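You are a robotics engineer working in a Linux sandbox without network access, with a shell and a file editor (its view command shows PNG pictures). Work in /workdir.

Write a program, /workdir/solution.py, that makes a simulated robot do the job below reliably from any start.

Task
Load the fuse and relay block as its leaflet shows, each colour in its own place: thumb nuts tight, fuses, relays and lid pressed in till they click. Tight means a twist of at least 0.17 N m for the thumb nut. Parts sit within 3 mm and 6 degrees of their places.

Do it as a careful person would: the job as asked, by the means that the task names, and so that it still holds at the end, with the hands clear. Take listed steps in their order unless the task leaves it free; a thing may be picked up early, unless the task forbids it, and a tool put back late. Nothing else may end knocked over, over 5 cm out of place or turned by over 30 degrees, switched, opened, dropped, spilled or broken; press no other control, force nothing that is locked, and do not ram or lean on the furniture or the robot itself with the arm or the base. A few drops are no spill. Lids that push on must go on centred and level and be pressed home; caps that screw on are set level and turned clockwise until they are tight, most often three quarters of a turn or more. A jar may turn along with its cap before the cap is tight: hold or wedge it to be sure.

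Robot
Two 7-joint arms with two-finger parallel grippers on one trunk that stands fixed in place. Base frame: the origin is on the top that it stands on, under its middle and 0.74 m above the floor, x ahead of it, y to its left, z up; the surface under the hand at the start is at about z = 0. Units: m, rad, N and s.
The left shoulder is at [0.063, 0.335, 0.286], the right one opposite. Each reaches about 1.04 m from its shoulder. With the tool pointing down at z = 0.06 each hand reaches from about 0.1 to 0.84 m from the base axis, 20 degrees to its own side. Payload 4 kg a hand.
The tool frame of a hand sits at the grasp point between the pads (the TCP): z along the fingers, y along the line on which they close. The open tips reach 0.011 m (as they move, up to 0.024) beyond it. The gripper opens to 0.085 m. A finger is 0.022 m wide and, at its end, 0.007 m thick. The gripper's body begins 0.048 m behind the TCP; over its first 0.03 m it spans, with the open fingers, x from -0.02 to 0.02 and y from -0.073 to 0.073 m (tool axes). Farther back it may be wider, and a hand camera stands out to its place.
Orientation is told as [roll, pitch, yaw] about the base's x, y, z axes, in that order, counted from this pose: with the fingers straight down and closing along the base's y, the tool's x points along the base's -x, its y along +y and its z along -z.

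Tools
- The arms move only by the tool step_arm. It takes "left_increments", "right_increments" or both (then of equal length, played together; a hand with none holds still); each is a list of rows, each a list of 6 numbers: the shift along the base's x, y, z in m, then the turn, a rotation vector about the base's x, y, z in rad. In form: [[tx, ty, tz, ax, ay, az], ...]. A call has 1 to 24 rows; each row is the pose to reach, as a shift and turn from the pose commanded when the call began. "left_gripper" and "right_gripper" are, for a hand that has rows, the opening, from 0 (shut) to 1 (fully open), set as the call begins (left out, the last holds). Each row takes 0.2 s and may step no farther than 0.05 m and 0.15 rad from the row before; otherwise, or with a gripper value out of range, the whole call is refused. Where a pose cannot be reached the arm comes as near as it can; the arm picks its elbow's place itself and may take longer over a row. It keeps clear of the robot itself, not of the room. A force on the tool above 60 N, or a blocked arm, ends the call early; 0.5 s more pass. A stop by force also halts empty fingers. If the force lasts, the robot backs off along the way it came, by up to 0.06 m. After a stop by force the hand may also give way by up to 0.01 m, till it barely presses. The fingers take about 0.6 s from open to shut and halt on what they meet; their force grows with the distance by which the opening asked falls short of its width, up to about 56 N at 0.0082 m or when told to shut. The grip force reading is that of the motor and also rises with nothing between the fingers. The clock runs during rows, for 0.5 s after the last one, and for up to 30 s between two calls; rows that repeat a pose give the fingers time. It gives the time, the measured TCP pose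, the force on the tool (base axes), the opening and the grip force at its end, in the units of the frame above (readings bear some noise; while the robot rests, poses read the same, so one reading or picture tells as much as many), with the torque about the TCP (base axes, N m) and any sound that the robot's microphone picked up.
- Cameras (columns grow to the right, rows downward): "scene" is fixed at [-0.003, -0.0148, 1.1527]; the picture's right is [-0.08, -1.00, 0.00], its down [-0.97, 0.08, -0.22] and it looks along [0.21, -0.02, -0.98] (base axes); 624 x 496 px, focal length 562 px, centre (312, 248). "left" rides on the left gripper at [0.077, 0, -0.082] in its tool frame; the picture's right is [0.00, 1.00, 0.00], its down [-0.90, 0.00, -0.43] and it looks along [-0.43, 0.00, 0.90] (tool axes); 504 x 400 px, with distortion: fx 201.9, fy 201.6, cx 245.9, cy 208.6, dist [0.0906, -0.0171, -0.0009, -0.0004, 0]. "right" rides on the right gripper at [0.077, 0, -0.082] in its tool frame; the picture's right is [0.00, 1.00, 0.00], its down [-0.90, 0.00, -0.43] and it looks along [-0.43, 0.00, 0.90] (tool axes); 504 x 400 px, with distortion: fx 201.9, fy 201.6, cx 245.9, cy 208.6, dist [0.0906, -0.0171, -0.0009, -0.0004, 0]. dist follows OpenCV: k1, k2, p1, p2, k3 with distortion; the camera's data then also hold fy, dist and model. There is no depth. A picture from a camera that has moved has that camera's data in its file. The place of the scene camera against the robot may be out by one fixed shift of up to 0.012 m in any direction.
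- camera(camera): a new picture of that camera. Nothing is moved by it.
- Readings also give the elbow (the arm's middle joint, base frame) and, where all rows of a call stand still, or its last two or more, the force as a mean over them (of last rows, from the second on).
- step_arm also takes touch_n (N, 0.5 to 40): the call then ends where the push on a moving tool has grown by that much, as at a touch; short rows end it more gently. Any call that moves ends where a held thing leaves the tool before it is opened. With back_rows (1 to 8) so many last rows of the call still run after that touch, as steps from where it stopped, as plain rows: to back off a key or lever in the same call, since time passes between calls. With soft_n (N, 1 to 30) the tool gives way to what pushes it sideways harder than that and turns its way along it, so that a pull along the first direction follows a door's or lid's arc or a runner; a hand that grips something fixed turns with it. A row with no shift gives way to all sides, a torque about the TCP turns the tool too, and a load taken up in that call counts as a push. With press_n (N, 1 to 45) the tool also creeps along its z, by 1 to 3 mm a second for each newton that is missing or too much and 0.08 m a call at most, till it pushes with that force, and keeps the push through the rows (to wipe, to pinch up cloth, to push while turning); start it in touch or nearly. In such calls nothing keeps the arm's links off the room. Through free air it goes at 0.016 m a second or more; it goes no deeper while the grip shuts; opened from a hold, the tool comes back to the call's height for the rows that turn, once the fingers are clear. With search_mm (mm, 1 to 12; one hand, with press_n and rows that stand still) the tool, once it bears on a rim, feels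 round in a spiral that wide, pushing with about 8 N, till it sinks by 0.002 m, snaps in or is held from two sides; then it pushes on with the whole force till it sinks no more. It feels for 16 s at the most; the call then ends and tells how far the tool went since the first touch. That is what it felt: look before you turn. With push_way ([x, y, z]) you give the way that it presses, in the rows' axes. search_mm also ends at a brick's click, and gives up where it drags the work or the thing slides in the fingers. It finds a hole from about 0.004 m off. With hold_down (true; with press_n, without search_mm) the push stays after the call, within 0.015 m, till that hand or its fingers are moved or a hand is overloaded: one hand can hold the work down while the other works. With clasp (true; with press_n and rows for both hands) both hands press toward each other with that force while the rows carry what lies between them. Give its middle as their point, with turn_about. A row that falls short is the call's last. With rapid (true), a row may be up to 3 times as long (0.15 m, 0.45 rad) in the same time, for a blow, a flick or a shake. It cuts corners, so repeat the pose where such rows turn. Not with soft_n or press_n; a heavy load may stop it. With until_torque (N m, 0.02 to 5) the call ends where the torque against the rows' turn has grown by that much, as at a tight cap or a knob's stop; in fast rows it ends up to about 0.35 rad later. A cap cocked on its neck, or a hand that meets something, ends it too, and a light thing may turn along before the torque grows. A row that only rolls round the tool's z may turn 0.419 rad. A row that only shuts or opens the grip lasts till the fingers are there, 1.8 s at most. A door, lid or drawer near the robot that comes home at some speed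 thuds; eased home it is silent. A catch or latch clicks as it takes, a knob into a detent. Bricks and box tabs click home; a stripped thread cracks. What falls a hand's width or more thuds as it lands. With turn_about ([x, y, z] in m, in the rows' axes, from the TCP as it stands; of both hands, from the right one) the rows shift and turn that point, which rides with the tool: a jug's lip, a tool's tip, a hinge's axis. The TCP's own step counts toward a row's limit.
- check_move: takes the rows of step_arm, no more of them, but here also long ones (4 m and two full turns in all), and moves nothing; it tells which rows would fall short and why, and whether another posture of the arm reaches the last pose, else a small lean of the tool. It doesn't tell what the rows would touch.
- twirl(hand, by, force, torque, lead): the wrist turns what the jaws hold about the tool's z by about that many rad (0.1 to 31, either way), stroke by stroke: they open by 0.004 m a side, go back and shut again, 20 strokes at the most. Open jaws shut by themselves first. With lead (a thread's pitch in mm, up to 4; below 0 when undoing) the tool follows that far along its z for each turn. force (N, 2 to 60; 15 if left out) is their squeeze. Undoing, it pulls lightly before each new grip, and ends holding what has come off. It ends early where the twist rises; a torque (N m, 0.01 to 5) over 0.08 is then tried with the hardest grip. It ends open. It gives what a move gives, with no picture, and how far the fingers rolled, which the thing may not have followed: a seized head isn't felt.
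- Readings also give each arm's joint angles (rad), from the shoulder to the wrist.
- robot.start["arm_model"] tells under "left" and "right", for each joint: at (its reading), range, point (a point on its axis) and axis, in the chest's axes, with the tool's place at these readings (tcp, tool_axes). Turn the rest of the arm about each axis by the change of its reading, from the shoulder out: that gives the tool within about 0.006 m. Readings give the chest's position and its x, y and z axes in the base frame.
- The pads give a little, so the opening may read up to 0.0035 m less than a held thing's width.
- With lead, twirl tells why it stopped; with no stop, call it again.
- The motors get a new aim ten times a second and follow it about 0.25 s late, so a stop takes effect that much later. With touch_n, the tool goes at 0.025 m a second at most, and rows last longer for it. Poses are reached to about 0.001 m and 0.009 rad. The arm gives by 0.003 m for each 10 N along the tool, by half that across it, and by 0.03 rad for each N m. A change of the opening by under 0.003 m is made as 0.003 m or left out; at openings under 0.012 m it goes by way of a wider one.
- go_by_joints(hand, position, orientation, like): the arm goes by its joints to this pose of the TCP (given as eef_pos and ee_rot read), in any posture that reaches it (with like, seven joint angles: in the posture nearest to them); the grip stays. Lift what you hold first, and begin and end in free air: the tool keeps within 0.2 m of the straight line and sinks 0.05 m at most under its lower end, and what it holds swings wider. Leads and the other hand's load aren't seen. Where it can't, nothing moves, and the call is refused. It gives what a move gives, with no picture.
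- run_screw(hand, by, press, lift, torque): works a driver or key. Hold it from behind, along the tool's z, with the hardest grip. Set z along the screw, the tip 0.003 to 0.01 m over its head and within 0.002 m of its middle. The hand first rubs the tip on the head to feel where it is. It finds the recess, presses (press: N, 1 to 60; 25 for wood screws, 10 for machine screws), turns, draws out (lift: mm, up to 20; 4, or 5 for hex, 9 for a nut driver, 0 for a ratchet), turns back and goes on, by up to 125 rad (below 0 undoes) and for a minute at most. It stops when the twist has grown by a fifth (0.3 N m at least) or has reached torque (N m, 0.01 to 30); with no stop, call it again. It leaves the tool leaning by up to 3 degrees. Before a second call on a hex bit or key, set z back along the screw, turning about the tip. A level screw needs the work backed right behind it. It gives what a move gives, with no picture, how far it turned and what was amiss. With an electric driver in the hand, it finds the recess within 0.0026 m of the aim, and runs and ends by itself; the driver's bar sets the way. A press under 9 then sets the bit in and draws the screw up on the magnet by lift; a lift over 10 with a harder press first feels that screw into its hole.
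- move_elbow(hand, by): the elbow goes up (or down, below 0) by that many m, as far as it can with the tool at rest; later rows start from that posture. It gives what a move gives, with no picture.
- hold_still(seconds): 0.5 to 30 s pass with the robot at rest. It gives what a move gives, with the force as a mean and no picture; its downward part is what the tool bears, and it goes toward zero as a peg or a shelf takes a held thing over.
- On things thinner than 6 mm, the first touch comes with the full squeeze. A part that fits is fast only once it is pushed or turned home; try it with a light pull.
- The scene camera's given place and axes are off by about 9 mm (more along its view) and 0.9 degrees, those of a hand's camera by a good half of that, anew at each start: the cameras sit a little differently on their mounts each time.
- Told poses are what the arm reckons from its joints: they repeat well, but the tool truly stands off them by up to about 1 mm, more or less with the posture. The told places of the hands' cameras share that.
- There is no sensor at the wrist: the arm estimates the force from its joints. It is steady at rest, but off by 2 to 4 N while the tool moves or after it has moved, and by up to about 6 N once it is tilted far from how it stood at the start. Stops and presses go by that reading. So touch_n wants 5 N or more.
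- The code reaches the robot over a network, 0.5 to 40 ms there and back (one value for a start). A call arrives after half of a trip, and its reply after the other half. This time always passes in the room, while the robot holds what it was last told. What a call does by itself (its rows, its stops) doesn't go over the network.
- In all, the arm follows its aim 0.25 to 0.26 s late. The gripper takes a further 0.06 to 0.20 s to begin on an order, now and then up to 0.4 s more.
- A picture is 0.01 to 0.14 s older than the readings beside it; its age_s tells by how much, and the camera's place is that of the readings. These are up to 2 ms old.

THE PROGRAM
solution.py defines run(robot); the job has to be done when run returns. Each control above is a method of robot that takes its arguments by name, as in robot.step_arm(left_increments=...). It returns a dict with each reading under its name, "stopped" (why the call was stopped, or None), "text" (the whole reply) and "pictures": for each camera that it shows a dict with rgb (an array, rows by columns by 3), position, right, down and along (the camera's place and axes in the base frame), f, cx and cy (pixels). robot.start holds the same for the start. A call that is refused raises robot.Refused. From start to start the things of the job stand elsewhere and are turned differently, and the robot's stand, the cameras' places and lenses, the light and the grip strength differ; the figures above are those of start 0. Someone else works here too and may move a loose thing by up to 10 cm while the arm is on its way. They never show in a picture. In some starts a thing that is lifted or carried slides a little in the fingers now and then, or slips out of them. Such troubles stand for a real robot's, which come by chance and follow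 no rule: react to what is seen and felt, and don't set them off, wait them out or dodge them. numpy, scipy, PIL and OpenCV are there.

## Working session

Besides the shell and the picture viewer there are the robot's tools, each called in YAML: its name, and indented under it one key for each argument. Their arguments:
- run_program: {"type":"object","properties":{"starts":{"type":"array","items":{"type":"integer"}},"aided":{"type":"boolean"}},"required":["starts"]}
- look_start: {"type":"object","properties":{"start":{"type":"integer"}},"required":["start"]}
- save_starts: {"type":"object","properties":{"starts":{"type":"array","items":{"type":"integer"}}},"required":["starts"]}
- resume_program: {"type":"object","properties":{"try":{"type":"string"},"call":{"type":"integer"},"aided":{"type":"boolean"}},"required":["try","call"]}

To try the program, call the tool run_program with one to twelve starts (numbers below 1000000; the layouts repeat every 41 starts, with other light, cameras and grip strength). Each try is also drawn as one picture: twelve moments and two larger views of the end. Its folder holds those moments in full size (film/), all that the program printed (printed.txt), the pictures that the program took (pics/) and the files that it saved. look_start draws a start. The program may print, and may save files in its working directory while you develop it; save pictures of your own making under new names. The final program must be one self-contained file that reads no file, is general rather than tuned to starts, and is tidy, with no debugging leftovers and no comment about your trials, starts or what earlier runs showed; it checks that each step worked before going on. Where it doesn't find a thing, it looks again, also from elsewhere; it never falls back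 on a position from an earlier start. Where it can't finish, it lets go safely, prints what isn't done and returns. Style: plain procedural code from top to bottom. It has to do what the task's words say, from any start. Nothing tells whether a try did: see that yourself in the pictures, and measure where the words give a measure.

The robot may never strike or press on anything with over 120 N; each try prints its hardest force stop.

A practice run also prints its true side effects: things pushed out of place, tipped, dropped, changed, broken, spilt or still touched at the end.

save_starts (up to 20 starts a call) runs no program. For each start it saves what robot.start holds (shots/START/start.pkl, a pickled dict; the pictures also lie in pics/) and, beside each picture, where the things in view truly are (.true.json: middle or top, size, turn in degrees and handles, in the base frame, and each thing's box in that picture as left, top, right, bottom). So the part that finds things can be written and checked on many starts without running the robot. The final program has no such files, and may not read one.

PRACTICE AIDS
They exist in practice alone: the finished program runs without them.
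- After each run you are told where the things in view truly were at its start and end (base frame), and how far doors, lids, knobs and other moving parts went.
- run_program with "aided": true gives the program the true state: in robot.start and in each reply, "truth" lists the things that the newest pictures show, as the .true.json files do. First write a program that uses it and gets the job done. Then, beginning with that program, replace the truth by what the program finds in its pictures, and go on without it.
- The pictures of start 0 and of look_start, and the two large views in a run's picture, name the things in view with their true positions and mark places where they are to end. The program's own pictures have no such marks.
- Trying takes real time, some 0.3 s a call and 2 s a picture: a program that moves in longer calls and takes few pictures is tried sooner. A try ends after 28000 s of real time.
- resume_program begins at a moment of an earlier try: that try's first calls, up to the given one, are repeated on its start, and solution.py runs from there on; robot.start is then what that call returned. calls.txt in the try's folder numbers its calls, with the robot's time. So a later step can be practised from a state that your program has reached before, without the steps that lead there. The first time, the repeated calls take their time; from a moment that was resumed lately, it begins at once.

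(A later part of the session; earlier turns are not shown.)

```bash
cd /workdir && cat src/55_fit.py src/60_leaflet.py src/65_grips.py
```

```text
# ---------------------------------------------------------------- finding things

def sight_of(view, points, blockers):
    """The colours that a view shows at these points, and whether they are in plain sight."""
    position, rotation = eye(view)
    pixels = project(view, points)
    plain = sample(unhidden(view), pixels, cv2.INTER_NEAREST) * ((points - position) @ rotation[:, 2] > 0.01)
    low = np.minimum(points.reshape(-1, 3).min(0), position)
    high = np.maximum(points.reshape(-1, 3).max(0), position)
    for a_box in blockers:
        span = np.abs(a_box[1]) @ a_box[2]
        if (a_box[0] + span > low).all() and (a_box[0] - span < high).all():
            plain[plain > 0] = ~crosses(position, points[plain > 0], a_box)
    return sample(evenly_lit(view), pixels), plain.astype(np.float32)


def grey_behind(view, points, rgb, part=None):
    """Where a grey pixel may just as well belong to the block, the robot, the leaflet or the lid."""
    origin = eye(view)[0]
    ends = origin + (points - origin) * (origin[2] / np.maximum(origin[2] - points[..., 2:], 0.01))
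    on_deck = place(invert(block[view["name"]]), origin + (ends - origin) * (1 - DECK_Z / origin[2]))
    x, y = on_deck[..., 0], on_deck[..., 1]
    on_light = (np.abs(x) < DECK_HALF[0] - 0.003) & (np.abs(y) < DECK_HALF[1] - 0.003) & (rgb.mean(-1) < 0.75)
    for px, py, half_x, half_y in POCKETS + [(*np.mean(STUDS, 0), 0.016, 0.042)]:
        on_light &= (np.abs(x - px) > half_x + 0.002) | (np.abs(y - py) > half_y + 0.002)
    boxes = sight_blockers(part, ("lid",))
    return ~on_light & np.any([crosses(origin, ends, (*a_box[:2], a_box[2] + 0.002)) for a_box in boxes], 0)


def sharpness(view, points):
    """1 for a point seen from straight above at 0.2 m, less from farther off or aslant."""
    toward = eye(view)[0] - points
    return 0.2 * toward[..., 2] / (toward * toward).sum(-1)


def overlay(views, points, colours):
    """For each colour, its share at these points as all the views show it together."""
    sums, total = {colour: 0 for colour in colours}, 1e-3
    for view in views:
        rgb, plain = sight_of(view, points, sight_blockers())
        weight = plain * np.clip(sharpness(view, points), 0, 0.7).astype(np.float32) ** 3
        weight *= 1 - 0.9 * glare(rgb)
        total = total + weight
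        for colour in colours:
            share = share_of(colour, rgb) * weight
            if colour in ("black", "grey"):
                share[share > 0] *= ~grey_behind(view, points[share > 0], rgb[share > 0])
            sums[colour] = sums[colour] + share
    return {colour: sums[colour] / total for colour in colours}


def best_views(views, points, count, blockers):
    """The views that show these points best, from ways that differ."""
    middle = points.mean(0)
    scores = np.array([sight_of(view, points, blockers)[1].mean() ** 2 * min(sharpness(view, middle), 1.2) for view in views])
    ways, chosen = unit(np.array([eye(view)[0] for view in views]) - middle), []
    while len(chosen) < count and scores.max() > 0.01:
        chosen.append(views[scores.argmax()])
        scores *= ramp(length(ways - ways[scores.argmax()]), 0, 0.7)
    return chosen


def scorer(part, views, screen, half, blockers, support=0.0):
    """Makes a function that tells, for poses of a thing, how much of the right colour less how much of
    the wrong colour its outline holds, and the outline's area. Both are reckoned on a screen near it."""
    cell, sheets = half / 70, []
    points = plane(screen, half, half, cell)
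    for view in views:
        rgb, plain = sight_of(view, points, blockers)
        shares = [share_of(layer[0] or part["colour"], rgb) for layer in SHAPES[part["kind"]]]
        maps = [(share - 0.5) * plain for share in shares]
        maps[1:] = [0.7 * layer * (1 - shares[0] * (layer < 0)) for layer in maps[1:]]
        if part["colour"] in ("black", "grey"):
            maps[0] *= ~((maps[0] > 0) & grey_behind(view, points, rgb, part))
        else:
            maps[0] *= 1 - 0.8 * glare(rgb) * (maps[0] < 0)
        sums = [(np.cumsum(layer, 1) - layer / 2).astype(np.float32) for layer in maps]
        toward = (eye(view)[0] - screen[0]) @ screen[1]
        sheets.append((toward, sums, min(abs(toward[2]) / (toward @ toward), 7)))
    along = (np.arange(8 if half < 0.1 else 24)[:, None] + 0.5) / (8 if half < 0.1 else 24)

    def score(poses):
        right = area = 0
        for layer, (corner_points, edges, faces) in enumerate(meshes(part["kind"])):
            world = place(poses, corner_points)
            world[..., 2] = np.maximum(world[..., 2], support)
            local = (world - screen[0]) @ screen[1]
            for origin, sums, weight in sheets:
                flat = origin[:2] + (local[..., :2] - origin[:2]) * origin[2] / (origin[2] - local[..., 2:])
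                flat = np.clip(flat[..., ::-1] / cell + 70, 0, 140).astype(np.float32)
                start, way = flat[:, edges[:, 0]], flat[:, edges[:, 1]] - flat[:, edges[:, 0]]
                pixels = (start[:, :, None] + along.astype(np.float32) * way[:, :, None]).reshape(len(flat), -1, 2)
                inside = (sample(sums[layer], pixels).reshape(len(flat), len(edges), -1).mean(2) * way[..., 1]) @ faces.T
                sizes = ((start[..., 0] + way[..., 0] / 2) * way[..., 1]) @ faces.T
                right = right + weight * (inside * np.sign(sizes)).sum(1)
                area = area + weight * np.abs(sizes).sum(1) * (0.35 if layer else 0.5)
        scale = cell ** 2 / sum(sheet[2] for sheet in sheets)
        return right * scale, area * scale

    return score


def improve(score, poses, spread, keep=(8, 4, 2, 1), settle=None):
    """Climbs from the best of the poses by ever smaller random changes. The spread is a matrix whose
    rows are the changes allowed, each a shift and a turn. Gives the best pose, its score and its fill."""
    settle = settle or (lambda tried: tried)
    weights, poses = np.log(8.5 / np.arange(1, 9)), settle(poses)
    for stage, count in enumerate(keep):
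        poses = pick_out(poses, np.argsort(-score(poses)[0])[:count])
        count = len(poses[0])
        for size in 0.78 ** np.arange(3 * stage, 3 * stage + (3 if count > 1 else 5)):
            changes = RANDOM.normal(size=(count, 16, len(spread))) @ spread * size
            changes = np.concatenate([changes, -changes], 1)
            tried = moved((np.repeat(poses[0], 32, 0), np.repeat(poses[1], 32, 0)), changes.reshape(-1, 6))
            best = np.argsort(-score(settle(tried))[0].reshape(count, 32))[:, :8]
            poses = settle(moved(poses, weights @ changes[np.arange(count)[:, None], best] / weights.sum()))
    right, area = score(poses)
    return pick_out(poses, 0), right[0], right[0] / max(area[0], 1e-9)


def support_at(position):
    """The height of what lies under a place: the top, a rack, the lid or the block."""
    boxes = fixtures["block"][1::2] + [part_boxes(part)[0] for part in parts if part["kind"] in ("rack", "lid") and part["pose"]]
    return max([0] + [middle[2] + half[2] for middle, rotation, half in boxes
                      if (np.abs((position - middle) @ rotation) < half)[:2].all()])


def neighbours(part, position):
    return sight_blockers(part) + [part_boxes(other)[0] for other in parts if other is not part and other["pose"]
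                                   and 0.012 < length(other["pose"][0] - position) < 0.07]


def spread_for(kind):
    size = length(part_outline(kind)).max()
    return size, np.diag([0.002 + size / 50] * 3 + [0.003 / size + 0.02] * 3)


def fit_thing(part, views, position, reach=0.004):
    """The pose of a thing near a position: (pose, score, fill). It lies in its usual way, unless it fits
    clearly better on another side, standing in a slot or leaning on a neighbour."""
    kind = part["kind"]
    size, spread = spread_for(kind)
    support = support_at(position) if size < 0.1 else 0
    position = np.r_[position[:2], max(position[2], support + 0.009)]
    blockers = neighbours(part, position)
    views = best_views(views, position + corners(size * np.array([0.6, 0.6, 0.1])), 4, blockers)
    if not views:
        return None, 0, 0
    score = scorer(part, views, (position, np.eye(3)), 1.5 * size + 0.022 + reach, blockers, support)

    def resting_at(level):
        return lambda poses: resting(kind, poses[0][:, 0], poses[0][:, 1], poses[1], level)

    def lying_on(sides, level):
        dx, dy, yaw, side = combinations([-reach, 0, reach], [-reach, 0, reach], np.arange(24) * np.pi / 12, range(len(sides)))
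        poses = position + np.stack([dx, dy, 0 * dx], 1), about_z(yaw) @ sides[side]
        return improve(score, poses, spread[[0, 1, 5]], settle=resting_at(level))

    fits = [(1.0, lying_on(SIDES[kind][:1], support))]
    if size < 0.1 and fits[0][1][2] > 0.1:
        fits.append((0.95 if part.get("dropped") else 0.86, lying_on(SIDES[kind][1:], support)))
        outline = place(fits[0][1][0], part_outline(kind))
        if support or any(box_distance(outline, a_box).min() < 0.004 for a_box in blockers + obstacles(part)):
            starts = joined(*[moved(fit[0], RANDOM.normal(size=(150, 6)) @ spread * 2) for _, fit in fits])
            fits.append((0.86, improve(score, starts, spread[[0, 1, 3, 4, 5]], settle=resting_at(support))))
        if support and kind in PLUGS:
            fits.append((1.0, lying_on(UPRIGHT[None], support - PIN_LENGTH)))
    LAST[:] = fits
    pose, right, fill = max(fits, key=lambda entry: entry[0] * entry[1][1])[1]
    if size < 0.1:
        around = score((pose[0] + about_z(np.arange(8) * np.pi / 4) @ X * 0.026, np.repeat([pose[1]], 8, 0)))
        blend = max(np.sort(around[0] / around[1])[-3], 0)
        right, fill = right * (1 - blend), fill - blend
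    return pose, right, fill


def refit(part, view):
    """A thing's pose by a single close view, with its tilt as it is known. Gives the pose and its fill."""
    size, spread = spread_for(part["kind"])
    position, rotation = part["pose"]
    spread = spread[[0, 1] if part["kind"] == "thumb nut" and abs(rotation[2, 2]) > 0.95 else [0, 1, 5]]
    score = scorer(part, [view], (position, np.eye(3)), 1.5 * size + 0.02, neighbours(part, position),
                   support_at(position) if size < 0.1 else 0)
    starts = moved(part["pose"], RANDOM.normal(size=(60, len(spread))) @ spread)
    return improve(score, starts, spread * 0.6, (3, 2, 1, 1))[::2]


LAST = []


def peaks(share, points, size, count):
    """The patches of this size in a map that stand out most from their surroundings: (strength, middle)."""
    cells = int(size / length(points[0, 1] - points[0, 0])) | 1
    full = cv2.GaussianBlur(cv2.blur(share, (cells, cells)) - cv2.blur(share, (4 * cells + 1,) * 2), (0, 0), cells / 6)
    full, found = full * on_top(points), []
    while len(found) < count and full.max() > 0.12:
        row, column = np.unravel_index(full.argmax(), full.shape)
        found.append((full.max(), points[row, column]))
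        cv2.circle(full, (int(column), int(row)), int(1.3 * cells), 0, -1)
    return found


def on_top(points, margin=0.015):
    local = place(invert(block["left"]), points)
    return (np.abs(local[..., 0] - 0.025) < 0.395 - margin) & (np.abs(local[..., 1]) < 0.6 - margin)


def search(wanted, views, middle, half, heights=(0.009, 0.02)):
    """Gives poses to those of the wanted things that the views show within a rectangle."""
    sorts = sorted({(part["kind"], part["colour"]) for part in wanted})
    grids = [plane((middle * [1, 1, 0] + height * Z, np.eye(3)), *half, 0.003) for height in heights]
    maps, found = [overlay(views, points, {colour for _, colour in sorts}) for points in grids], []
    for kind, colour in sorts:
        size = 0.8 * np.sort(np.ptp(meshes(kind)[0][0], axis=0))[1]
        alike = [part for part in parts if part["colour"] == colour]
        spots = [peak for points, shares in zip(grids, maps) for peak in peaks(shares[colour], points, size, len(alike) + 1)]
        taken = [part["pose"][0] for part in alike if part["pose"]]
        for _, spot in sorted(spots, key=lambda peak: -peak[0]):
            if all(length(spot - other) > size for other in taken):
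                taken.append(spot)
                stand_in = {"kind": kind, "colour": colour, "dropped": any(part.get("dropped") for part in alike)}
                found.append((*fit_thing(stand_in, views, spot), kind, colour))
    for pose, _, fill, kind, colour in sorted(found, key=lambda entry: -entry[1]):
        part = next((p for p in wanted if (p["kind"], p["colour"], p["pose"]) == (kind, colour, None)), None)
        if part and fill > 0.3 and all(length(pose[0] - other["pose"][0]) > 0.017 for other in parts if other["pose"]):
            part.update(pose=pose, fill=fill)
# ---------------------------------------------------------------- the leaflet

def usual_board(frame):
    slope = turn(-LEAFLET_SLOPE * Y)
    return chain(frame, (0.2 * X + LEAFLET_LENGTH / 2 * slope[:, 0], slope))


def find_leaflet(views):
    """The pose of the leaflet's board, which leans behind the block; its stand becomes a fixture."""
    fixtures.pop("leaflet", None)
    guess = usual_board(block["left"])
    lower_half = place(guess, np.array([(x, y, 0) for x in (-0.15, -0.1, -0.05) for y in np.linspace(-0.22, 0.22, 7)]))
    chosen = sum([best_views(views, lower_half[lower_half @ Y * side > guess[0][1] * side], 3, sight_blockers())
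                  for side in (-1, 1)], [])
    score = scorer({"kind": "leaflet", "colour": "grey"}, chosen, guess, 0.3, sight_blockers())
    spread = np.diag([0.012, 0.012, 0, 0, 0, 0.04])[[0, 1, 5]]
    board = improve(score, moved(guess, RANDOM.normal(size=(200, 3)) @ spread * 2), spread)[0]
    set_leaflet_boxes(board)
    return board


def set_leaflet_boxes(board):
    half = np.array([LEAFLET_LENGTH, LEAFLET_WIDTH]) / 2 + 0.003
    foot = board[0] - LEAFLET_LENGTH / 2 * board[1][:, 0], board[1] @ turn(LEAFLET_SLOPE * Y)
    fixtures["leaflet"] = [box(board, (0, 0, -0.047), (*half, 0.05)), box(foot, (0.11, 0, 0), (0.1, half[1], 0.012))]


def plan_colours(view, board):
    """Finds the leaflet's drawing of the loaded block from above, and reads the colour in each pocket."""
    cell = 0.0008
    rgb, plain = sight_of(view, plane(board, LEAFLET_LENGTH / 2, LEAFLET_WIDTH / 2, cell), [])
    vivid = np.minimum(tints(rgb)[1], 0.5) * plain
    spots, best = POCKETS + [(*np.mean(STUDS, 0), 0.011, 0.036)], (0.45, None)
    for scale, yaw in itertools.product(np.arange(0.3, 0.56, 0.015), np.radians([-3, -1.5, 0, 1.5, 3])):
        points = plane(flat_pose(0, 0, -yaw), *DECK_HALF, cell / scale)
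        patches = [(np.abs(points[..., :2] - spot[:2]) < spot[2:]).all(2) for spot in spots]
        drawing = np.sum(patches, 0, np.float32)
        fit = cv2.matchTemplate(vivid, drawing, cv2.TM_CCOEFF_NORMED)
        fit *= cv2.matchTemplate(1 - plain, np.ones_like(drawing), cv2.TM_CCORR) < 0.5
        row, column = np.unravel_index(fit.argmax(), fit.shape)
        window = slice(row, row + points.shape[0]), slice(column, column + points.shape[1])
        if fit.max() > best[0]:
            best = fit.max(), np.array([np.median(rgb[window][patch], 0) for patch in patches[:-1]])
    if best[1] is None:
        return None
    hue, saturation, _ = tints(best[1])
    colours = []
    for pockets, stock in ((slice(0, 8), FUSE_COLOURS * 2), (slice(8, None), RELAY_COLOURS * 2)):
        likeness = np.array([ramp(saturation, 0.2, 0.08) if colour == "black" else ramp(saturation, 0.08, 0.2)
                             * ramp(np.abs((hue - HUES[colour][0] + 180) % 360 - 180), 45, 10) for colour in stock]).T[pockets]
        rows, chosen = linear_sum_assignment(-likeness)
        if likeness[rows, chosen].min() < 0.4:
            return None
        colours += [stock[k] for k in chosen]
    return colours


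def read_leaflet(robot, board):
    """The colours that the leaflet asks for, pocket by pocket; None if no picture shows them."""
    corner = place(board, np.array([[-0.3 * LEAFLET_LENGTH, -LEAFLET_WIDTH / 3, 0]]))[0]
    facing = np.arctan2(board[1][1, 2], board[1][0, 2])
    for distance in (0.17, 0.21, 0.15, 0.26):
        bearing, elevation, spin = combinations(facing + np.array([0, -0.5, 0.5]), np.radians([62, 50, 40]), [0, np.pi])
        for hand in sorted(HANDS, key=lambda name: length(shoulder[name] - corner)):
            poses = free_for_looking(hand, looking_at(corner, distance, bearing, elevation, spin))
            slant = length(unit(chain(poses, (CAMERA_IN_TOOL, CAMERA_AXES))[0] - corner) - board[1][:, 2])
            for k in np.argsort(slant + strain(hand, poses))[:2]:
                if reach_out(robot, hand, pick_out(poses, k), FULL_OPENING):
                    colours = plan_colours(snap(robot, hand), board)
                    if colours:
                        return colours
    return None
# ---------------------------------------------------------------- choosing grips

@functools.cache
def grips(kind):
    """Ways to hold a kind of thing, as a table of arrays: the tool's pose in the thing's frame, the width
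    held, a value for how well the pads bear, and a number shared by grips of the same orientation."""
    groups = []
    for frame, middle, half in GRIP_FACES[kind]:
        half = np.array(half) / 1000
        face = plane((np.zeros(3), ON_ITS_EDGE), half[0] - 0.0003, half[2] - 0.0003, 0.0008).reshape(-1, 3)
        across, depth = combinations(np.arange(-8, 9) * 0.002, np.arange(-6, 16) * 0.001)
        for angle, flip in itertools.product(np.radians(np.arange(0, 360, 15)), (0, np.pi)):
            rotation = turn(angle * Y) @ TOOL_DOWN @ about_z(flip)
            x, _, z = (face @ rotation).T
            area = ((np.abs(x - across[:, None]) < 0.011) & (z < depth[:, None])).mean(1) * 4 * half[0] * half[2]
            tcp = np.stack([across, 0 * across, depth - tip_reach(2 * half[1])], 1)
            groups.append(among({
                "position": tcp @ (frame @ rotation).T + np.array(middle) / 1000,
                "rotation": np.repeat([frame @ rotation], len(area), 0),
                "width": np.full(len(area), 2 * half[1]), "sort": np.full(len(area), len(groups)),
                "value": 3 * np.sqrt(ramp(area, 3e-5, 2e-4)) - 40 * np.abs(across) - 2 * (frame is ON_ITS_EDGE),
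            }, area > 4e-5))
    return {name: np.concatenate([group[name] for group in groups]) for name in groups[0]}


def among(table, index):
    return {name: values[index] for name, values in table.items()}


def valued(table, change):
    """The grips with their values changed, without those that have become impossible."""
    return among(dict(table, value=table["value"] + change), np.isfinite(table["value"] + change))


def best_of_each_sort(table, count):
    order = np.argsort(-table["value"])
    order = order[np.sort(np.unique(table["sort"][order], return_index=True)[1])]
    return [among(table, k) for k in order[:count]]


def tools_for(pose, grip):
    return chain(pose, (grip["position"], grip["rotation"]))


def off_the_top(pose, table):
    """The grips that come from above and keep the fingertips off the top, with the thing at this pose."""
    position, rotation = tools_for(pose, table)
    x, y, z = rotation[:, 2].T
    tips = position[:, 2] + tip_reach(table["width"]) * z - 0.011 * np.abs(x) - (table["width"] / 2 + 0.012) * np.abs(y)
    palm = position[:, 2] - 0.094 * z - np.maximum(0.046 * x, -0.09 * x) - 0.017
    return valued(table, np.where((tips > 0.0012) & (palm > 0) & (z < -0.2) & (np.abs(y) < 0.55), 0, -np.inf))


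def room(tools, widths, boxes):
    """How much room the hand has at each pose, opened so wide, and on its way down to it."""
    least = np.zeros(len(tools[0]))
    for width in np.unique(widths):
        each, balls = np.flatnonzero(np.broadcast_to(widths, least.shape) == width), hand_balls(width)
        for some in np.array_split(each, len(each) // 400 + 1) if len(each) else []:
            poses = pick_out(tools, some)
            least[some] = np.minimum(clearance(None, poses, balls, boxes, -0.006),
                                     clearance(None, shifted(poses, HOVER * Z), balls[balls[:, 3] > 0.02], boxes))
    return least


def tightness(least):
    return np.where(least > 0.0008, 2.5 * ramp(least, 0.006, 0.0008), np.inf)


def fitting_grips(part, pose, seat):
    """Per hand, the grips that can take a thing from the top at this pose and set it into the block."""
    kind = part["kind"]
    table = off_the_top(pose, grips(kind))
    lean = np.arccos(np.clip(-table["rotation"][:, 2, 2], -1, 1))
    if kind in PLUGS:
        table = valued(table, np.where(lean < 0.8, -ramp(lean, 0.55, 0.8), -np.inf))
    else:
        tips = table["position"] + tip_reach(table["width"])[:, None] * table["rotation"][:, :, 2]
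        table = among(table, (lean < 0.01) & (length(tips - GRIP_DEPTH[kind] * Z) < 0.0005))
    table = among(table, np.tile(np.arange(len(table["value"])), 2))
    table["turn"] = np.repeat([0, np.pi], len(table["value"]) // 2)
    table["sort"] = 2 * table["sort"] + (table["turn"] > 0)
    tools = tools_for(chain(seat, (np.zeros(3), about_z(table["turn"]))), table)
    cost = 0.3 * tightness(room(tools, table["width"] + 0.007, obstacles(part)))
    return {hand: valued(table, -cost - strain(hand, tools)) for hand in HANDS} if len(cost) else {}


def with_gaps(part, pose, table, gaps):
    """The grips that fit between the thing's neighbours, each with the best gap for the open fingers."""
    tools, boxes = tools_for(pose, table), obstacles(part)
    costs = np.full((len(gaps), len(table["value"])), np.inf)
    for k, gap in enumerate(gaps):
        left = costs.min(0) > 250 * (0.008 - gap)
        costs[k, left] = tightness(room(pick_out(tools, left), table["width"][left] + 2 * gap, boxes)) + 250 * (0.008 - gap)
    return valued(dict(table, gap=np.array(gaps)[costs.argmin(0)]), -costs.min(0))


def within_reach(hand, pose, table):
    return valued(table, -strain(hand, tools_for(pose, table))) if len(table["value"]) else table


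def direct_plans(part, seat):
    """Plans that take a thing from where it lies straight into the block, the best first."""
    plans = []
    for hand, table in fitting_grips(part, part["pose"], seat).items():
        table = with_gaps(part, part["pose"], within_reach(hand, part["pose"], table), (0.008, 0.005))
        plans += [dict(grip, hand=hand) for grip in best_of_each_sort(table, 4)]
    return sorted(plans, key=lambda plan: -plan["value"])


def set_down_turns(part):
    """The turns with which a thing may be set down, the best first. One that lies far
    from upright is tipped as far toward it as a single grip allows."""
    up = part["pose"][1][2]
    if part["kind"] in PLUGS:
        return [ON_ITS_FACE, ON_ITS_FACE @ about_z(np.pi)][::1 if up[0] > 0 else -1]
    ways = [unit(up * [1, 1, 0])] if part["kind"] == "thumb nut" and abs(up[2]) < 0.9 else [X, -X]
    return [UPRIGHT] + [turn(angle * np.cross(way, Z)) for angle in np.radians([30, 60, 75, 105]) for way in ways
                        if np.cos(angle) > up[2] + 0.3]


def bare_spots(part):
    """Places on the top with room for this thing, however it is turned."""
    size = spread_for(part["kind"])[0]
    points = plane(shifted(block["left"], 0.05 * X + 0.005 * Z), 0.28, 0.52, 0.04).reshape(-1, 3)
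    space = np.min([box_distance(points, a_box) for a_box in obstacles(part) + sight_blockers(part)], 0)
    return points[(space > min(size + 0.018, 0.15)) & on_top(points, min(size + 0.05, 0.13))]


def free_spots(part, seat):
    """Places and yaws from which a thing could go straight into the block, with their values."""
    kind, boxes, points = part["kind"], obstacles(part), bare_spots(part)
    spot, yaws = combinations(np.arange(len(points)), np.arange(12) * np.pi / 6)
    poses = resting(kind, points[spot, 0], points[spot, 1], about_z(yaws) @ SIDES[kind][0])
    values = np.full(len(spot), -np.inf)
    for hand, table in fitting_grips(part, resting(kind, 0, 0, SIDES[kind][0]), seat).items():
        for grip in best_of_each_sort(table, 2):
            tools = tools_for(poses, grip)
            value = grip["value"] - 2 * strain(hand, tools)
            left = value > np.maximum(values, value.max() - 3)
            value[left] -= 2 * tightness(room(pick_out(tools, left), grip["width"] + 0.024, boxes))
            values[left] = np.maximum(values[left], value[left])
    return points[spot], yaws, values


def staging_plans(part, seat):
    """Plans that lay a thing out on the bare top, ready to go into the block, the best first."""
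    points, yaws, values = free_spots(part, seat)
    values = values - length(points - part["pose"][0]) - 2 * length(points - seat[0]) + RANDOM.uniform(0, 0.3, len(values))
    spots = np.argsort(-values)[:min(np.isfinite(values).sum(), 400)]
    for side, skew in itertools.product(set_down_turns(part) if len(spots) else [], SKEWS):
        pose, plans = (part["pose"][0], turn(skew) @ part["pose"][1]), []
        poses = resting(part["kind"], points[spots, 0], points[spots, 1], about_z(yaws[spots]) @ side)
        table = off_the_top(pose, off_the_top(pick_out(poses, 0), grips(part["kind"])))
        table = valued(table, -1.5 * (1 + tools_for(pose, table)[1][:, 2, 2]))
        table = with_gaps(part, pose, table, (0.008, 0.005) if skew.any() else (0.008, 0.005, 0.003))
        for hand in HANDS:
            for grip in best_of_each_sort(within_reach(hand, pose, table), 4):
                tools = tools_for(poses, grip)
                total = grip["value"] + values[spots] - strain(hand, tools)
                best = np.argsort(-total)[:40]
                total = total[best] - tightness(room(pick_out(tools, best), grip["width"] + 0.012, obstacles(part)))
                if np.isfinite(total.max()):
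                    plans.append(dict(grip, hand=hand, skew=skew, value=total.max(), spot=pick_out(poses, best[total.argmax()])))
        if plans:
            return sorted(plans, key=lambda plan: -plan["value"])
    return []
```

```bash
cd /workdir && cat src/70_handling.py src/80_fitting.py src/90_run.py
```

```text
# ---------------------------------------------------------------- taking things and setting them down

def lose(part, near, dropped=False):
    part.update(pose=None, near=near, dropped=dropped or part.get("dropped", False))


def close_ups(robot, target, count):
    """Pictures of a place from nearby, from ways that differ."""
    circle = np.radians(np.arange(0, 360, 30)) + RANDOM.uniform(0, 0.5)
    bearing, elevation, spin, distance = combinations(circle, np.radians([50, 65, 80]), [0, np.pi], [0.19, 0.25])
    candidates = looking_at(target, distance, bearing, elevation, spin)
    points = plane((target, np.eye(3)), 0.04, 0.04, 0.02).reshape(-1, 3)
    poses = {hand: free_for_looking(hand, candidates) for hand in HANDS}
    quality = {hand: np.sqrt(sight_quality(poses[hand], points)).mean(1) / (1 + strain(hand, poses[hand]))
               for hand in HANDS if len(poses[hand][0])}
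    if not quality:
        return []
    hand, views = max(quality, key=lambda name: np.sort(quality[name])[-12:].sum()), []
    ways = unit(chain(poses[hand], (CAMERA_IN_TOOL, CAMERA_AXES))[0] - target)
    for _ in range(count + 2):
        k = int(quality[hand].argmax())
        quality[hand] *= ramp(length(ways - ways[k]), 0, 0.8)
        if len(views) < count and reach_out(robot, hand, pick_out(poses[hand], k), FULL_OPENING):
            views.append(snap(robot, hand))
    return views


def look_for(robot, part):
    """Looks for a thing that isn't where it was: close by, and then all over the top."""
    heights = SEARCH_HEIGHTS.get(part["kind"], (0.009, 0.02, 0.03, 0.054))
    if part.get("near") is not None:
        near = part.pop("near") * [1, 1, 0]
        near = near + (support_at(near) + 0.015) * Z
        reach = 0.14 + spread_for(part["kind"])[0]
        search([part], close_ups(robot, near, 3), near, (reach, reach), heights)
    if not part["pose"]:
        for hand in HANDS:
            park(robot, hand)
        middle = block["left"][0] + 0.025 * X
        search([part], survey(robot, middle, (0.36, 0.66), 0.006), middle, (0.39, 0.59), heights)
        part["roughly"] = True
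    if part["pose"] and (part.pop("roughly", False) or part["dropped"]):
        pose, _, fill = fit_thing(part, close_ups(robot, part["pose"][0], 3), part["pose"][0])
        if fill > 0.3:
            part.update(pose=pose, fill=fill)


def still_there(part, view):
    """Checks a thing's pose in a close view, and improves it."""
    pose, fill = refit(part, view)
    shift, angle = gap_between(pose, part["pose"])
    if fill > min(0.3, 0.6 * part["fill"]) and shift < 0.006 and angle < 0.25:
        part["pose"] = pose
        return True
    lose(part, part["pose"][0])
    return False


def rise(robot, hand, height, width=None):
    return go_straight(robot, hand, shifted(tool_pose(hand), height * Z), width, pace=0.02)


def lower(robot, hand, goal, pace=0.003):
    """Lowers the hand to the goal, or till it touches something. Gives how far it stayed above the goal."""
    go_straight(robot, hand, goal, pace=pace, touch_n=7)
    return tool_pose(hand)[0][2] - goal[0][2]


def still_held(robot, hand):
    """Checks the grip. If the thing is gone, it is marked as lost and the hand is drawn up."""
    if -0.0045 < opening(hand) - held[hand]["width"] < 0.004:
        return True
    lose(held.pop(hand)["part"], tool_pose(hand)[0], dropped=True)
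    rise(robot, hand, HOVER, opening(hand) + 0.015)
    return False


def take(robot, part, plan):
    """Goes over a thing, looks at it again, and lifts it. Tells whether it is in the hand."""
    hand, wide = plan["hand"], plan["width"] + 2 * plan["gap"]

    def grip_pose():
        return tools_for((part["pose"][0], turn(plan.get("skew", np.zeros(3))) @ part["pose"][1]), plan)

    if not reach_out(robot, hand, shifted(grip_pose(), HOVER * Z), wide, grip_pose()):
        return False
    if not still_there(part, snap(robot, hand)):
        return False
    goal = grip_pose()
    if room((goal[0][None], goal[1][None]), wide, obstacles(part))[0] < -0.001:
        return False
    go_straight(robot, hand, shifted(goal, HOVER * Z))
    short = lower(robot, hand, goal)
    if short > 0.003:
        rise(robot, hand, HOVER)
        lose(part, part["pose"][0])
        return False
    if now["stopped"]:
        rise(robot, hand, 0.001)
    set_fingers(robot, hand, 0)
    held[hand] = {"part": part, "pose": invert((plan["position"], plan["rotation"])), "width": plan["width"],
                  "lay": plan["spot"][1] if "spot" in plan else part["pose"][1]}
    part["pose"] = None
    if not still_held(robot, hand):
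        return False
    rise(robot, hand, HOVER)
    return still_held(robot, hand)


def carry(robot, hand, goal, height):
    """Takes the held thing to so high over the tool pose given. Tells whether it got there."""
    there = travel(robot, hand, shifted(goal, height * Z), None, goal)
    return still_held(robot, hand) and there


def let_go(robot, hand, gap):
    """Opens the fingers and draws them up; the thing is taken to be where the hand had it."""
    entry = held.pop(hand)
    entry["part"]["pose"] = chain(tool_pose(hand), entry["pose"])
    set_fingers(robot, hand, opening(hand) + 2 * gap)
    rise(robot, hand, HOVER)


def set_down(robot, hand, spot):
    """Lays the held thing on the top and sees how it has come to lie. Tells whether the hand is empty."""
    part, goal = held[hand]["part"], chain(spot, invert(held[hand]["pose"]))
    if not carry(robot, hand, goal, HOVER):
        return hand not in held
    lower(robot, hand, shifted(goal, 0.0003 * Z))
    let_go(robot, hand, 0.006)
    part["dropped"] = length(spot[1][2] * [0, 1, 1] if part["kind"] in PLUGS else spot[1][2, :2]) > 0.1
    pose, _, fill = fit_thing(part, [snap(robot, hand)], spot[0])
    if fill > 0.3 and not part["dropped"]:
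        part.update(pose=pose, fill=fill, laid_out=True)
    else:
        lose(part, spot[0])
    return True


def put_aside(robot, hand):
    """Lays the held thing on a free spot, turned as near to its usual way as the grip allows."""
    entry = held[hand]
    part, grip = entry["part"], dict(zip(("position", "rotation"), invert(entry["pose"])))
    points = bare_spots(part)
    spot, yaws = combinations(np.arange(len(points)), np.arange(12) * np.pi / 6)
    poses = resting(part["kind"], points[spot, 0], points[spot, 1], about_z(yaws) @ entry["lay"])
    tools = tools_for(poses, grip)
    cost = strain(hand, tools) + 3 * length(poses[0] - tool_pose(hand)[0]) + tightness(room(tools, entry["width"] + 0.012, obstacles()))
    for k in np.argsort(cost)[:40:8]:
        if hand in held:
            set_down(robot, hand, pick_out(poses, k))
    if hand in held:
        lower(robot, hand, shifted(tool_pose(hand), -tool_pose(hand)[0][2] * Z))
        let_go(robot, hand, 0.006)
        lose(part, part["pose"][0], dropped=True)


def lay_out(robot, part, seat, choice):
    """Moves a thing to where it can be taken for fitting. Tells whether there was a way to try."""
    plans = staging_plans(part, seat)
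    if plans:
        plan = plans[choice % len(plans)]
        if take(robot, part, plan) and not set_down(robot, plan["hand"], plan["spot"]):
            put_aside(robot, plan["hand"])
    return bool(plans)
# ---------------------------------------------------------------- fitting things into the block

def seat_pose(frame, place_in_block, height, flip=0.0):
    x, y, yaw = place_in_block
    return chain(frame, (np.array([x, y, height]), about_z(yaw + flip)))


def fit_held(hand, view):
    """The held thing's pose in the tool frame as the hand's camera shows it, and how much better than
    the known pose that fits. Between the pads it can only slide and swing."""
    entry = held[hand]
    size = spread_for(entry["part"]["kind"])[0]
    tool = view["tool"]
    pose = chain(tool, entry["pose"])
    toward = unit(eye(view)[0] - pose[0])
    screen = pose[0], np.array([np.cross(tool[1][:, 1], toward), tool[1][:, 1], toward]).T
    score = scorer(entry["part"], [view], screen, 1.3 * size + 0.015, [], -1)
    spread = np.array([[*tool[1][:, 0] * 0.002, 0, 0, 0], [*tool[1][:, 2] * 0.002, 0, 0, 0], [0, 0, 0, *tool[1][:, 1] * 0.08]])
    best, right, _ = improve(score, moved(pose, RANDOM.normal(size=(200, 3)) @ spread * 2), spread, (4, 2, 1, 1))
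    known, area = score((pose[0][None], pose[1][None]))
    return chain(invert(tool), best), (right - known[0]) / area[0]


def block_as_seen(hand, view, near):
    """The block's pose as a close view shows it, which takes out the arm's error in this posture."""
    hidden = [(part["kind"], part["pose"]) for part in parts if part.get("done")]
    for kind, pose in hidden + [(held[hand]["part"]["kind"], chain(view["tool"], held[hand]["pose"]))]:
        paint(view, unhidden(view), place(pose, part_outline(kind)), 0)

    def changed(change):
        return near + change[:3] + about_z(change[3]) @ (block[hand][0] - near), about_z(change[3]) @ block[hand][1]

    change = np.zeros(4)
    for reach in (4, 2):
        measures = rim_measures(view, changed(change), reach)
        weights = 0.6 / (1 + (length(place(block[hand], measures[0]) - near) / 0.1) ** 2)
        if len(weights) > 12:
            change = least_squares(lambda x: np.r_[weights * rim_misfit(view, measures, changed(x)), x * [200, 200, 300, 30]],
                                   change, loss="soft_l1", f_scale=0.3, x_scale=1e-3).x
    return changed(change)


def heard_snap():
    return "snap" in now["text"] or "click" in now["text"]


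def push(robot, hand, home, depths):
    """Pushes down, ever harder, till something snaps in at the tool height given. Tells whether it did."""
    aim, snapped = tool_pose(hand)[0][2], False
    for depth in depths:
        way = home - depth - aim
        step(robot, hand, np.outer(np.linspace(0, way, int(abs(way) / 0.0015) + 2)[1:], [0, 0, 1, 0, 0, 0]))
        aim, snapped = home - depth, snapped or heard_snap()
        if now["stopped"] or (snapped and tool_pose(hand)[0][2] < home + 0.0025):
            break
    snapped = snapped and tool_pose(hand)[0][2] < home + 0.0025
    if not now["stopped"]:
        step(robot, hand, [[0, 0, tool_pose(hand)[0][2] - aim, 0, 0, 0]])
    return snapped


def press_in(robot, hand, part, home):
    """Presses a fuse or relay that stands in its pocket home with the shut fingertips."""
    top = home[0] + (part_outline(part["kind"])[:, 2].max() + tip_reach(0) - 0.001) * Z
    rotation = min((home[1] @ way @ TOOL_DOWN for way in (UPRIGHT, QUARTER @ QUARTER)),
                   key=lambda option: length(turn_of(option @ tool_pose(hand)[1].T)))
    go_straight(robot, hand, (top + 0.04 * Z, rotation), 0)
    proud = lower(robot, hand, (top - 0.002 * Z, rotation)) - 0.002
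    done = proud < 0.011 and push(robot, hand, top[2], (0.007, 0.012, 0.016))
    rise(robot, hand, HOVER)
    return done


def tighten(robot, hand):
    """Runs the held thumb nut down its stud till it is tight. Tells whether it got tight."""
    turned = 0
    while turned < 70:
        note(robot.twirl(hand=hand, by=12, force=15, torque=NUT_TORQUE, lead=1.25))
        turned += 12
        if "rose to the torque" in (now["stopped"] or ""):
            return turned > 12
    return False


def feel_way_in(robot, hand, goal):
    """Lowers the held thing into its place, feeling round where it bears on a rim. Tells whether it is in."""
    entry = ENTRY[held[hand]["part"]["kind"]]
    short = lower(robot, hand, shifted(goal, (entry + 0.006) * Z))
    short = lower(robot, hand, goal, 0.0015) if short < 0.002 else short + entry
    if 0.003 < short < entry + 0.005:
        step(robot, hand, np.zeros((2, 6)), press_n=9, search_mm=4, push_way=[0, 0, -1])
        short = tool_pose(hand)[0][2] - goal[0][2]
    return short < 0.003


def set_in(robot, hand, place_in_block, flip):
    """Takes the held thing to its place in the block and makes it fast there. Tells whether it is."""
    part = held[hand]["part"]
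    kind = part["kind"]

    def goal_in(frame):
        return chain(seat_pose(frame, place_in_block, LET_GO_Z[kind], flip), invert(held[hand]["pose"]))

    height = HOVER + (0.02 if kind == "lid" else 0)
    if not carry(robot, hand, goal_in(block[hand]), height):
        return False
    view = snap(robot, hand)
    if kind != "lid":
        pose, gain = fit_held(hand, view)
    frame = block[hand] if kind == "lid" else block_as_seen(hand, view, seat_pose(block[hand], place_in_block, DECK_Z)[0])
    goal, home = goal_in(frame), seat_pose(frame, place_in_block, HOME_Z[kind], flip)
    go_straight(robot, hand, shifted(goal, height * Z))
    if not feel_way_in(robot, hand, goal):
        rise(robot, hand, height)
        still_held(robot, hand)
        return False
    if not still_held(robot, hand):
        return False
    if kind == "thumb nut":
        done = tighten(robot, hand)
    elif kind == "lid":
        done = heard_snap() or push(robot, hand, goal[0][2] + HOME_Z[kind] - LET_GO_Z[kind], (0.007, 0.012, 0.016))
    else:
        done = True
    let_go(robot, hand, 0.0035)
    if kind in PLUGS:
        done = press_in(robot, hand, part, home)
    if done:
        part.update(pose=home, done=True)
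    else:
        lose(part, home[0], dropped=True)
    return done


def fit_one(robot, kind, colour, place_in_block):
    """Fits a thing of this kind and colour at this place. Tells whether it is fast there."""
    seat = seat_pose(block["left"], place_in_block, LET_GO_Z[kind])
    for attempt in range(14):
        loose = [part for part in parts if (part["kind"], part["colour"]) == (kind, colour) and not part.get("done")]
        for part in loose:
            if not part["pose"] and ("near" in part or not any(other["pose"] for other in loose)):
                look_for(robot, part)
        options = [(part, direct_plans(part, seat)) for part in loose if part["pose"]]
        if not options:
            continue
        part, plans = max(options, key=lambda option: (option[1][0]["value"] if option[1] else -9) - option[0]["tries"]
                          + 9 * option[0].get("laid_out", False))
        best = grips(kind)["value"].max() - (2 if kind == "fuse" else 0)
        part["tries"] += 1
        if plans and (part.get("laid_out") or plans[0]["value"] > best - 2.2):
            plan = plans[(part["tries"] - 1) // 3 % len(plans)]
            if take(robot, part, plan):
                if set_in(robot, plan["hand"], place_in_block, plan["turn"]):
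                    return True
                if plan["hand"] in held:
                    put_aside(robot, plan["hand"])
        elif not lay_out(robot, part, seat, (part["tries"] - 1) // 2):
            make_room(robot, part, seat)
    return False


def make_room(robot, part, seat):
    """Moves the nearest loose neighbour of a thing that can't be got at; without one, the thing is seen afresh."""
    others = [other for other in parts if other is not part and other["pose"] and not other.get("done")
              and other["kind"] != "rack" and length(other["pose"][0] - part["pose"][0]) < 0.06 + spread_for(other["kind"])[0]]
    for other in sorted(others, key=lambda other: length(other["pose"][0] - part["pose"][0])):
        if lay_out(robot, other, seat_pose(block["left"], (0, 0, 0), LET_GO_Z[other["kind"]] + 0.06), 0):
            return
    lose(part, part["pose"][0])
# ---------------------------------------------------------------- the job

def add_parts(sorts):
    added = [{"kind": kind, "colour": colour, "pose": None, "dropped": False, "tries": 0} for kind, colour in sorts]
    parts.extend(added)
    return added


def find_and_calibrate(robot):
    """Finds the block and calibrates both hands' cameras on it. Gives the pictures taken, or None."""
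    views = [view_of(name, picture) for name, picture in robot.start["pictures"].items()]
    fixtures["unseen"] = [box(flat_pose(0.75, 0, 0), (0, 0, 0), (0.25, 0.8, 0.15))]
    for hand in HANDS:
        park(robot, hand)
    guess = find_block(views + [snap(robot, "scene")])
    if guess is None:
        guess = find_block(survey(robot, 0.3 * X, (0.15, 0.4), 0.02))
    if guess is None:
        return None
    del fixtures["unseen"]
    set_block_boxes(guess)
    set_leaflet_boxes(usual_board(guess))
    fixtures["wall"] = [box(guess, (0.57, 0, 0), (0.1, 1, 1))]
    views = []
    for hand in HANDS:
        taken = calibrate(robot, hand, guess) or calibrate(robot, hand, guess)
        park(robot, hand)
        if not taken:
            return None
        views += taken
    set_block_boxes(block["left"])
    return views


def take_stock(robot, views):
    """Finds racks, lid, leaflet and parts. Gives the leaflet's colours, or None."""
    middle = block["left"][0] + 0.025 * X
    views = views + survey(robot, middle, (0.36, 0.66), 0.006)
    board = find_leaflet(views)
    for kind, colour, count in (("rack", "wood", 2), ("lid", "grey", 1)):
        search(add_parts([(kind, colour)] * count), views, middle, (0.39, 0.59), SEARCH_HEIGHTS[kind])
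    small = ([("main fuse", "orange")] + [("thumb nut", "red")] * 2 + [("fuse", colour) for colour in FUSE_COLOURS * 2]
             + [("relay", colour) for colour in RELAY_COLOURS * 2])
    search(add_parts(small), views, middle, (0.39, 0.59))
    return read_leaflet(robot, board)


def load_block(robot):
    """Goes through the leaflet's steps. Gives what is left undone."""
    views = find_and_calibrate(robot)
    if views is None:
        return ["everything: the block was not found"]
    colours = take_stock(robot, views)
    if colours is None:
        return ["everything: the leaflet could not be read"]
    steps = ([("main fuse", "orange", (*np.mean(STUDS, 0), np.pi / 2))] + [("thumb nut", "red", (*stud, 0)) for stud in STUDS]
             + [("fuse", colour, (*pocket, np.pi / 2)) for colour, pocket in zip(colours, FUSE_POCKETS)]
             + [("relay", colour, (*pocket, 0)) for colour, pocket in zip(colours[len(FUSE_POCKETS):], RELAY_POCKETS)]
             + [("lid", "grey", (0, 0, np.pi / 2))])
    for k, (kind, colour, place_in_block) in enumerate(steps):
        if not fit_one(robot, kind, colour, place_in_block):
            return [f"{colour} {kind}" for kind, colour, _ in steps[k:]]
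    return []


def run(robot):
    for state in (now, shoulder, mount, white, block, fixtures, parts, held):
        state.clear()
    note(robot.start)
    for hand in HANDS:
        points = robot.start["arm_model"][hand]["point"]
        shoulder[hand] = np.array([*points[0][:2], points[1][2]]) + robot.start["chest position"]
    undone = load_block(robot)
    for hand in HANDS:
        park(robot, hand)
    print("Not done: " + ", ".join(undone) if undone else "The block is loaded and its lid is on.")
```

```bash
cd /workdir && cat src/x_log.py src/x_run.py build.sh ed.py off.py; ls runs/015_start0 runs/015_start3
```

```text
import pickle, time, traceback
LOG=[]; _out=open('trace.txt','w'); TAG=['']; SNAPS=[]
def _f(x):
    if isinstance(x,np.ndarray): return np.round(x,3).tolist()
    if isinstance(x,(float,np.floating)): return round(float(x),4)
    return x
def T(*a): print('[%.0f c%d]'%(now.get('time',0),CALLS[0]),*[_f(x) for x in a],file=_out,flush=True)
def mm(x): return (np.asarray(x)*1e3).round(1).tolist()
CALLS=[0]
import copy
def state(): return copy.deepcopy(dict(mount=mount,white=white,block=block,shoulder=shoulder,fixtures=fixtures,parts=parts,held=held,now={k:v for k,v in now.items() if k not in('pictures',)}))
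_snap=snap
def snap(robot,name):
    r=robot.camera(camera=name); v=view_of(name,r['pictures'][name]); v['truth']=r.get('truth'); v['tag']=TAG[0]; v['time']=now['time']; v['q']=now.get(name+'_joint angles')
    v['state']=copy.deepcopy(dict(parts=parts,held=held)); LOG.append({k:x for k,x in v.items()}); return v
def dump(**extra):
    pickle.dump(dict(views=LOG,snaps=SNAPS,**state(),**extra),open('log.pkl','wb'))
def restore(path,call=None):
    L=pickle.load(open(path,'rb'))
    S=L if call is None else [s for c,s in L['snaps'] if c==call][-1]
    for k in ('mount','white','block','shoulder','fixtures','held'): globals()[k].clear(); globals()[k].update(S.get(k,{}))
    parts[:]=S.get('parts',[]); CALLS[0]=call or 0
    return L
def R(h,label=''):
    t=now['text']; i=[l for l in t.split('\n') if not any(l.startswith(p) for p in ('left_','right_','time','chest','left joints','right joints','stops so'))]
    T(label,'p',mm(now[h+'_eef_pos']),'F',now[h+'_contact_force'],'w',mm(now[h+'_gripper_width']),'|',' '.join(i)[:300])
def wrapfn(name,after=None,before=None):
    f=globals()[name]
    def g(*a,**k):
        b=before(*a,**k) if before else None
        r=f(*a,**k)
        if after: after(r,b,*a,**k)
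        return r
    globals()[name]=g
def true_near(view,kind,p):
    c=[t for t in view.get('truth') or [] if t['name']=={'fuse':'maxi fuse','relay':'plug-in relay','lid':'fuse block lid'}.get(kind,kind)]
    if not c: return ''
    t=min(c,key=lambda t:length(p-t['centre']))
    return 'true-bel %s tilt %s yaw %s'%(mm(t['centre']-p),t['tilt'],t['yaw'])
def pname(p): return p['colour']+' '+p['kind']
def pdesc(pose): return '%s up%s'%(mm(pose[0]),pose[1][2].round(2).tolist()) if pose else None
def arm_can_follow(robot,hand,path):
    rows = rows_for(tool_pose(hand), path)
    keep = np.unique(np.linspace(len(rows) - 1, 0, 24, endpoint=False).round().astype(int))
    try: reply = robot.check_move(**{hand + "_increments": rows[keep].tolist()})
    except robot.Refused as e: T('    refused',e); return False
    bad=any("fall short" in name for name in reply)
    if bad: T('    short',hand,path[0][-1],arm_terms(hand,pick_out(path,-1)).round(2),reply['text'][:200].replace('\n',' '))
    return not bad
wrapfn('travel',lambda r,b,robot,hand,goal,*a,**k: r or T('   !travel failed',hand,goal[0],now['stopped'],np.round(now[hand+'_joint angles'],2)))
wrapfn('unwind',lambda r,b,robot,hand: T('    unwind',hand,b,np.round(now[hand+'_joint angles'],2)),lambda robot,hand: np.round(now[hand+'_joint angles'],2))
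wrapfn('step',lambda r,b,robot,hand,rows,*a,**k: (r['stopped'] or 'heard' in r['text'] or 'search_mm' in k) and R(hand,'      step'))
def _tag(name):
    def b(*a,**k): TAG[0]=name
    return b
for _n in ('calibrate','survey','read_leaflet','close_ups','take','set_down','set_in'): wrapfn(_n,None,_tag({'calibrate':'cal','read_leaflet':'leaflet'}.get(_n,_n)))
def _fo(robot,kind,colour,pl): SNAPS.append((CALLS[0],state())); T('==',colour,kind,mm(pl[:2]))
wrapfn('fit_one',lambda r,b,*a: r or T('!! FAILED'),_fo)
wrapfn('take_stock',lambda r,b,*a: (T(r),[T('  ',pname(p),pdesc(p['pose']),p.get('fill')) for p in parts]))
wrapfn('take',lambda r,b,robot,part,plan: r or T('  !take failed'),lambda robot,part,plan: T('  take',plan['hand'],'stage' if 'spot' in plan else 'direct',pdesc(part['pose']),'v%.1f w%.0f gap%.0f tilt%.0f'%(plan['value'],plan['width']*1e3,plan['gap']*1e3,np.degrees(np.arccos(np.clip(-tools_for(part['pose'],plan)[1][2,2],-1,1)))),np.degrees(plan.get('skew',0*Z)).round().tolist() if np.any(plan.get('skew',0)) else ''))
wrapfn('refit',lambda r,b,part,view: T('    refit',mm(r[0][0]-part['pose'][0]),'%.1fdeg fill %.2f'%(np.degrees(gap_between(r[0],part['pose'])[1]),r[1]),true_near(view,part['kind'],r[0][0])))
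wrapfn('lose',lambda r,b,part,near,dropped=False: T('  !lost',pname(part),mm(near),dropped))
wrapfn('look_for',lambda r,b,robot,part: T('  looked for',pname(part),pdesc(part['pose']),part.get('fill'),part['pose'] and true_near(LOG[-1],part['kind'],part['pose'][0])))
wrapfn('set_down',lambda r,b,robot,hand,spot: T('    set down',r,mm(spot[0]),b['pose'] and (mm(b['pose'][0]-spot[0]),round(float(b['fill']),2))),lambda robot,hand,spot: held[hand]['part'])
wrapfn('put_aside',None,lambda *a: T('  !put aside'))
wrapfn('make_room',None,lambda *a: T('  !make room'))
def _fh(r,b,hand,view):
    k=held[hand]['pose']; w=chain(view['tool'],k)
    T('    held: fit',mm(r[0][0]-k[0]),'%.1fdeg gain %.3f'%(np.degrees(turn_of(r[0][1]@k[1].T)[1]),r[1]),'world',mm(view['tool'][1]@(r[0][0]-k[0])),true_near(view,held[hand]['part']['kind'],w[0]))
wrapfn('fit_held',_fh)
wrapfn('block_as_seen',lambda r,b,hand,view,near: T('    seen',mm(place(chain(r,invert(block[hand])),near[None])[0]-near),'yaw %.1f mrad'%(turn_of(r[1])[2]*1e3)))
wrapfn('feel_way_in',lambda r,b,robot,hand,goal: T('    in' if r else '  !not in',mm(tool_pose(hand)[0]-goal[0])))
wrapfn('tighten',lambda r,b,robot,hand: (R(hand,'    tight %s'%r)))
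wrapfn('push',lambda r,b,robot,hand,home,d: T('    push' if r else '  !push failed','from',mm(b-home),'to',mm(tool_pose(hand)[0][2]-home)),lambda robot,hand,home,d: tool_pose(hand)[0][2])
class Counted:
    def __init__(s,r): s.r=r; s.start=r.start; s.Refused=r.Refused
    def __getattr__(s,n):
        f=getattr(s.r,n)
        def g(**k): CALLS[0]+=1; return f(**k)
        return g
_run=run
def run(robot):
    t=time.process_time()
    try: _run(Counted(robot))
    except Exception: T(traceback.format_exc()); print('CRASH')
    T('cpu',time.process_time()-t); dump()
#!/bin/bash
cd /workdir; { for f in src/[0-8]*.py; do cat $f; echo; echo; done; cat ${@:-src/90_run.py}; } > solution.py; python3 -m py_compile solution.py
def sub(f,a,b):
    f='/workdir/src/'+[n for n in __import__('os').listdir('/workdir/src') if n.startswith(f)][0]
    s=open(f).read(); assert s.count(a)==1,(f,s.count(a),a); open(f,'w').write(s.replace(a,b))
def fn(f,name,new):
    """replace a whole top-level function"""
    import re
    f='/workdir/src/'+[n for n in __import__('os').listdir('/workdir/src') if n.startswith(f)][0]
    s=open(f).read(); m=re.search(r'^def '+name+r'\(.*?(?=^\n\n\S|\Z)',s,re.S|re.M); assert m,name
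    open(f,'w').write(s[:m.start()]+new.strip('\n')+'\n'+s[m.end():])
import glob,pickle,sys,os,time,numpy as np,cv2
np.set_printoptions(precision=2,suppress=True,linewidth=170)
for f in sorted(glob.glob('/workdir/src/[0-8]*.py')): exec(compile(open(f).read(),f,'exec'),globals())
def load(run):
    d=glob.glob(f'/workdir/runs/{run}*')[0] if not os.path.isdir(run) else run
    L=pickle.load(open(d+'/log.pkl','rb'))
    for k in ('mount','white','block','shoulder','fixtures','now'): globals()[k].clear(); globals()[k].update(L[k])
    return L
def show(ims,out='/workdir/v/a.png',cols=4,scale=1.,labels=None,rot=False):
    o=[]
    for k,im in enumerate(ims):
        im=np.ascontiguousarray((im[::-1,::-1] if rot else im)[...,::-1]) if im.ndim==3 else cv2.cvtColor(np.clip(im,0,255).astype(np.uint8),cv2.COLOR_GRAY2BGR)
        if scale!=1: im=cv2.resize(im,None,fx=scale,fy=scale,interpolation=cv2.INTER_CUBIC if scale>1 else cv2.INTER_AREA)
        cv2.putText(im,str(labels[k] if labels else k),(3,12),0,0.42,(0,255,255),1); o.append(im)
    h=max(i.shape[0] for i in o);w=max(i.shape[1] for i in o); cols=min(cols,len(o))
    M=np.zeros(((len(o)+cols-1)//cols*h,cols*w,3),np.uint8)
    for k,i in enumerate(o): M[k//cols*h:k//cols*h+i.shape[0],k%cols*w:k%cols*w+i.shape[1]]=i
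    cv2.imwrite(out,M)
def truth_of(L):
    o={}
    for v in L['views']:
        for t in v.get('truth') or []: o[(t['name'],tuple(t['centre']))]=t
    return list(o.values())
NM={'fuse':'maxi fuse','relay':'plug-in relay','lid':'fuse block lid'}
def zoom(view,p,r=.045,n=150,things=(),img=None):
    px=project(view,np.array([p]))[0]; k=r/length(eye(view)[0]-p)*202*1.1; s=n/2/k
    M=np.array([[s,0,n/2-px[0]*s],[0,s,n/2-px[1]*s]])
    im=cv2.warpAffine(view['rgb'] if img is None else img,M,(n,n),flags=cv2.INTER_CUBIC); o=im.copy()
    for kind,pose in things:
        for pts,edges,_ in meshes(kind):
            q=np.clip((project(view,place(pose,pts))-px)*s+n/2,-1e4,1e4)
            for a,b in edges: cv2.line(o,tuple((q[a]*16).astype(int)),tuple((q[b]*16).astype(int)),(255,255,255),1,cv2.LINE_AA,4)
    return cv2.addWeighted(im,.55,o,.45,0)
runs/015_start0:
calls.txt
film
film.png
log.pkl
pics
printed.txt
solution.py
trace.txt

runs/015_start3:
calls.txt
film
film.png
log.pkl
pics
printed.txt
solution.py
trace.txt
```

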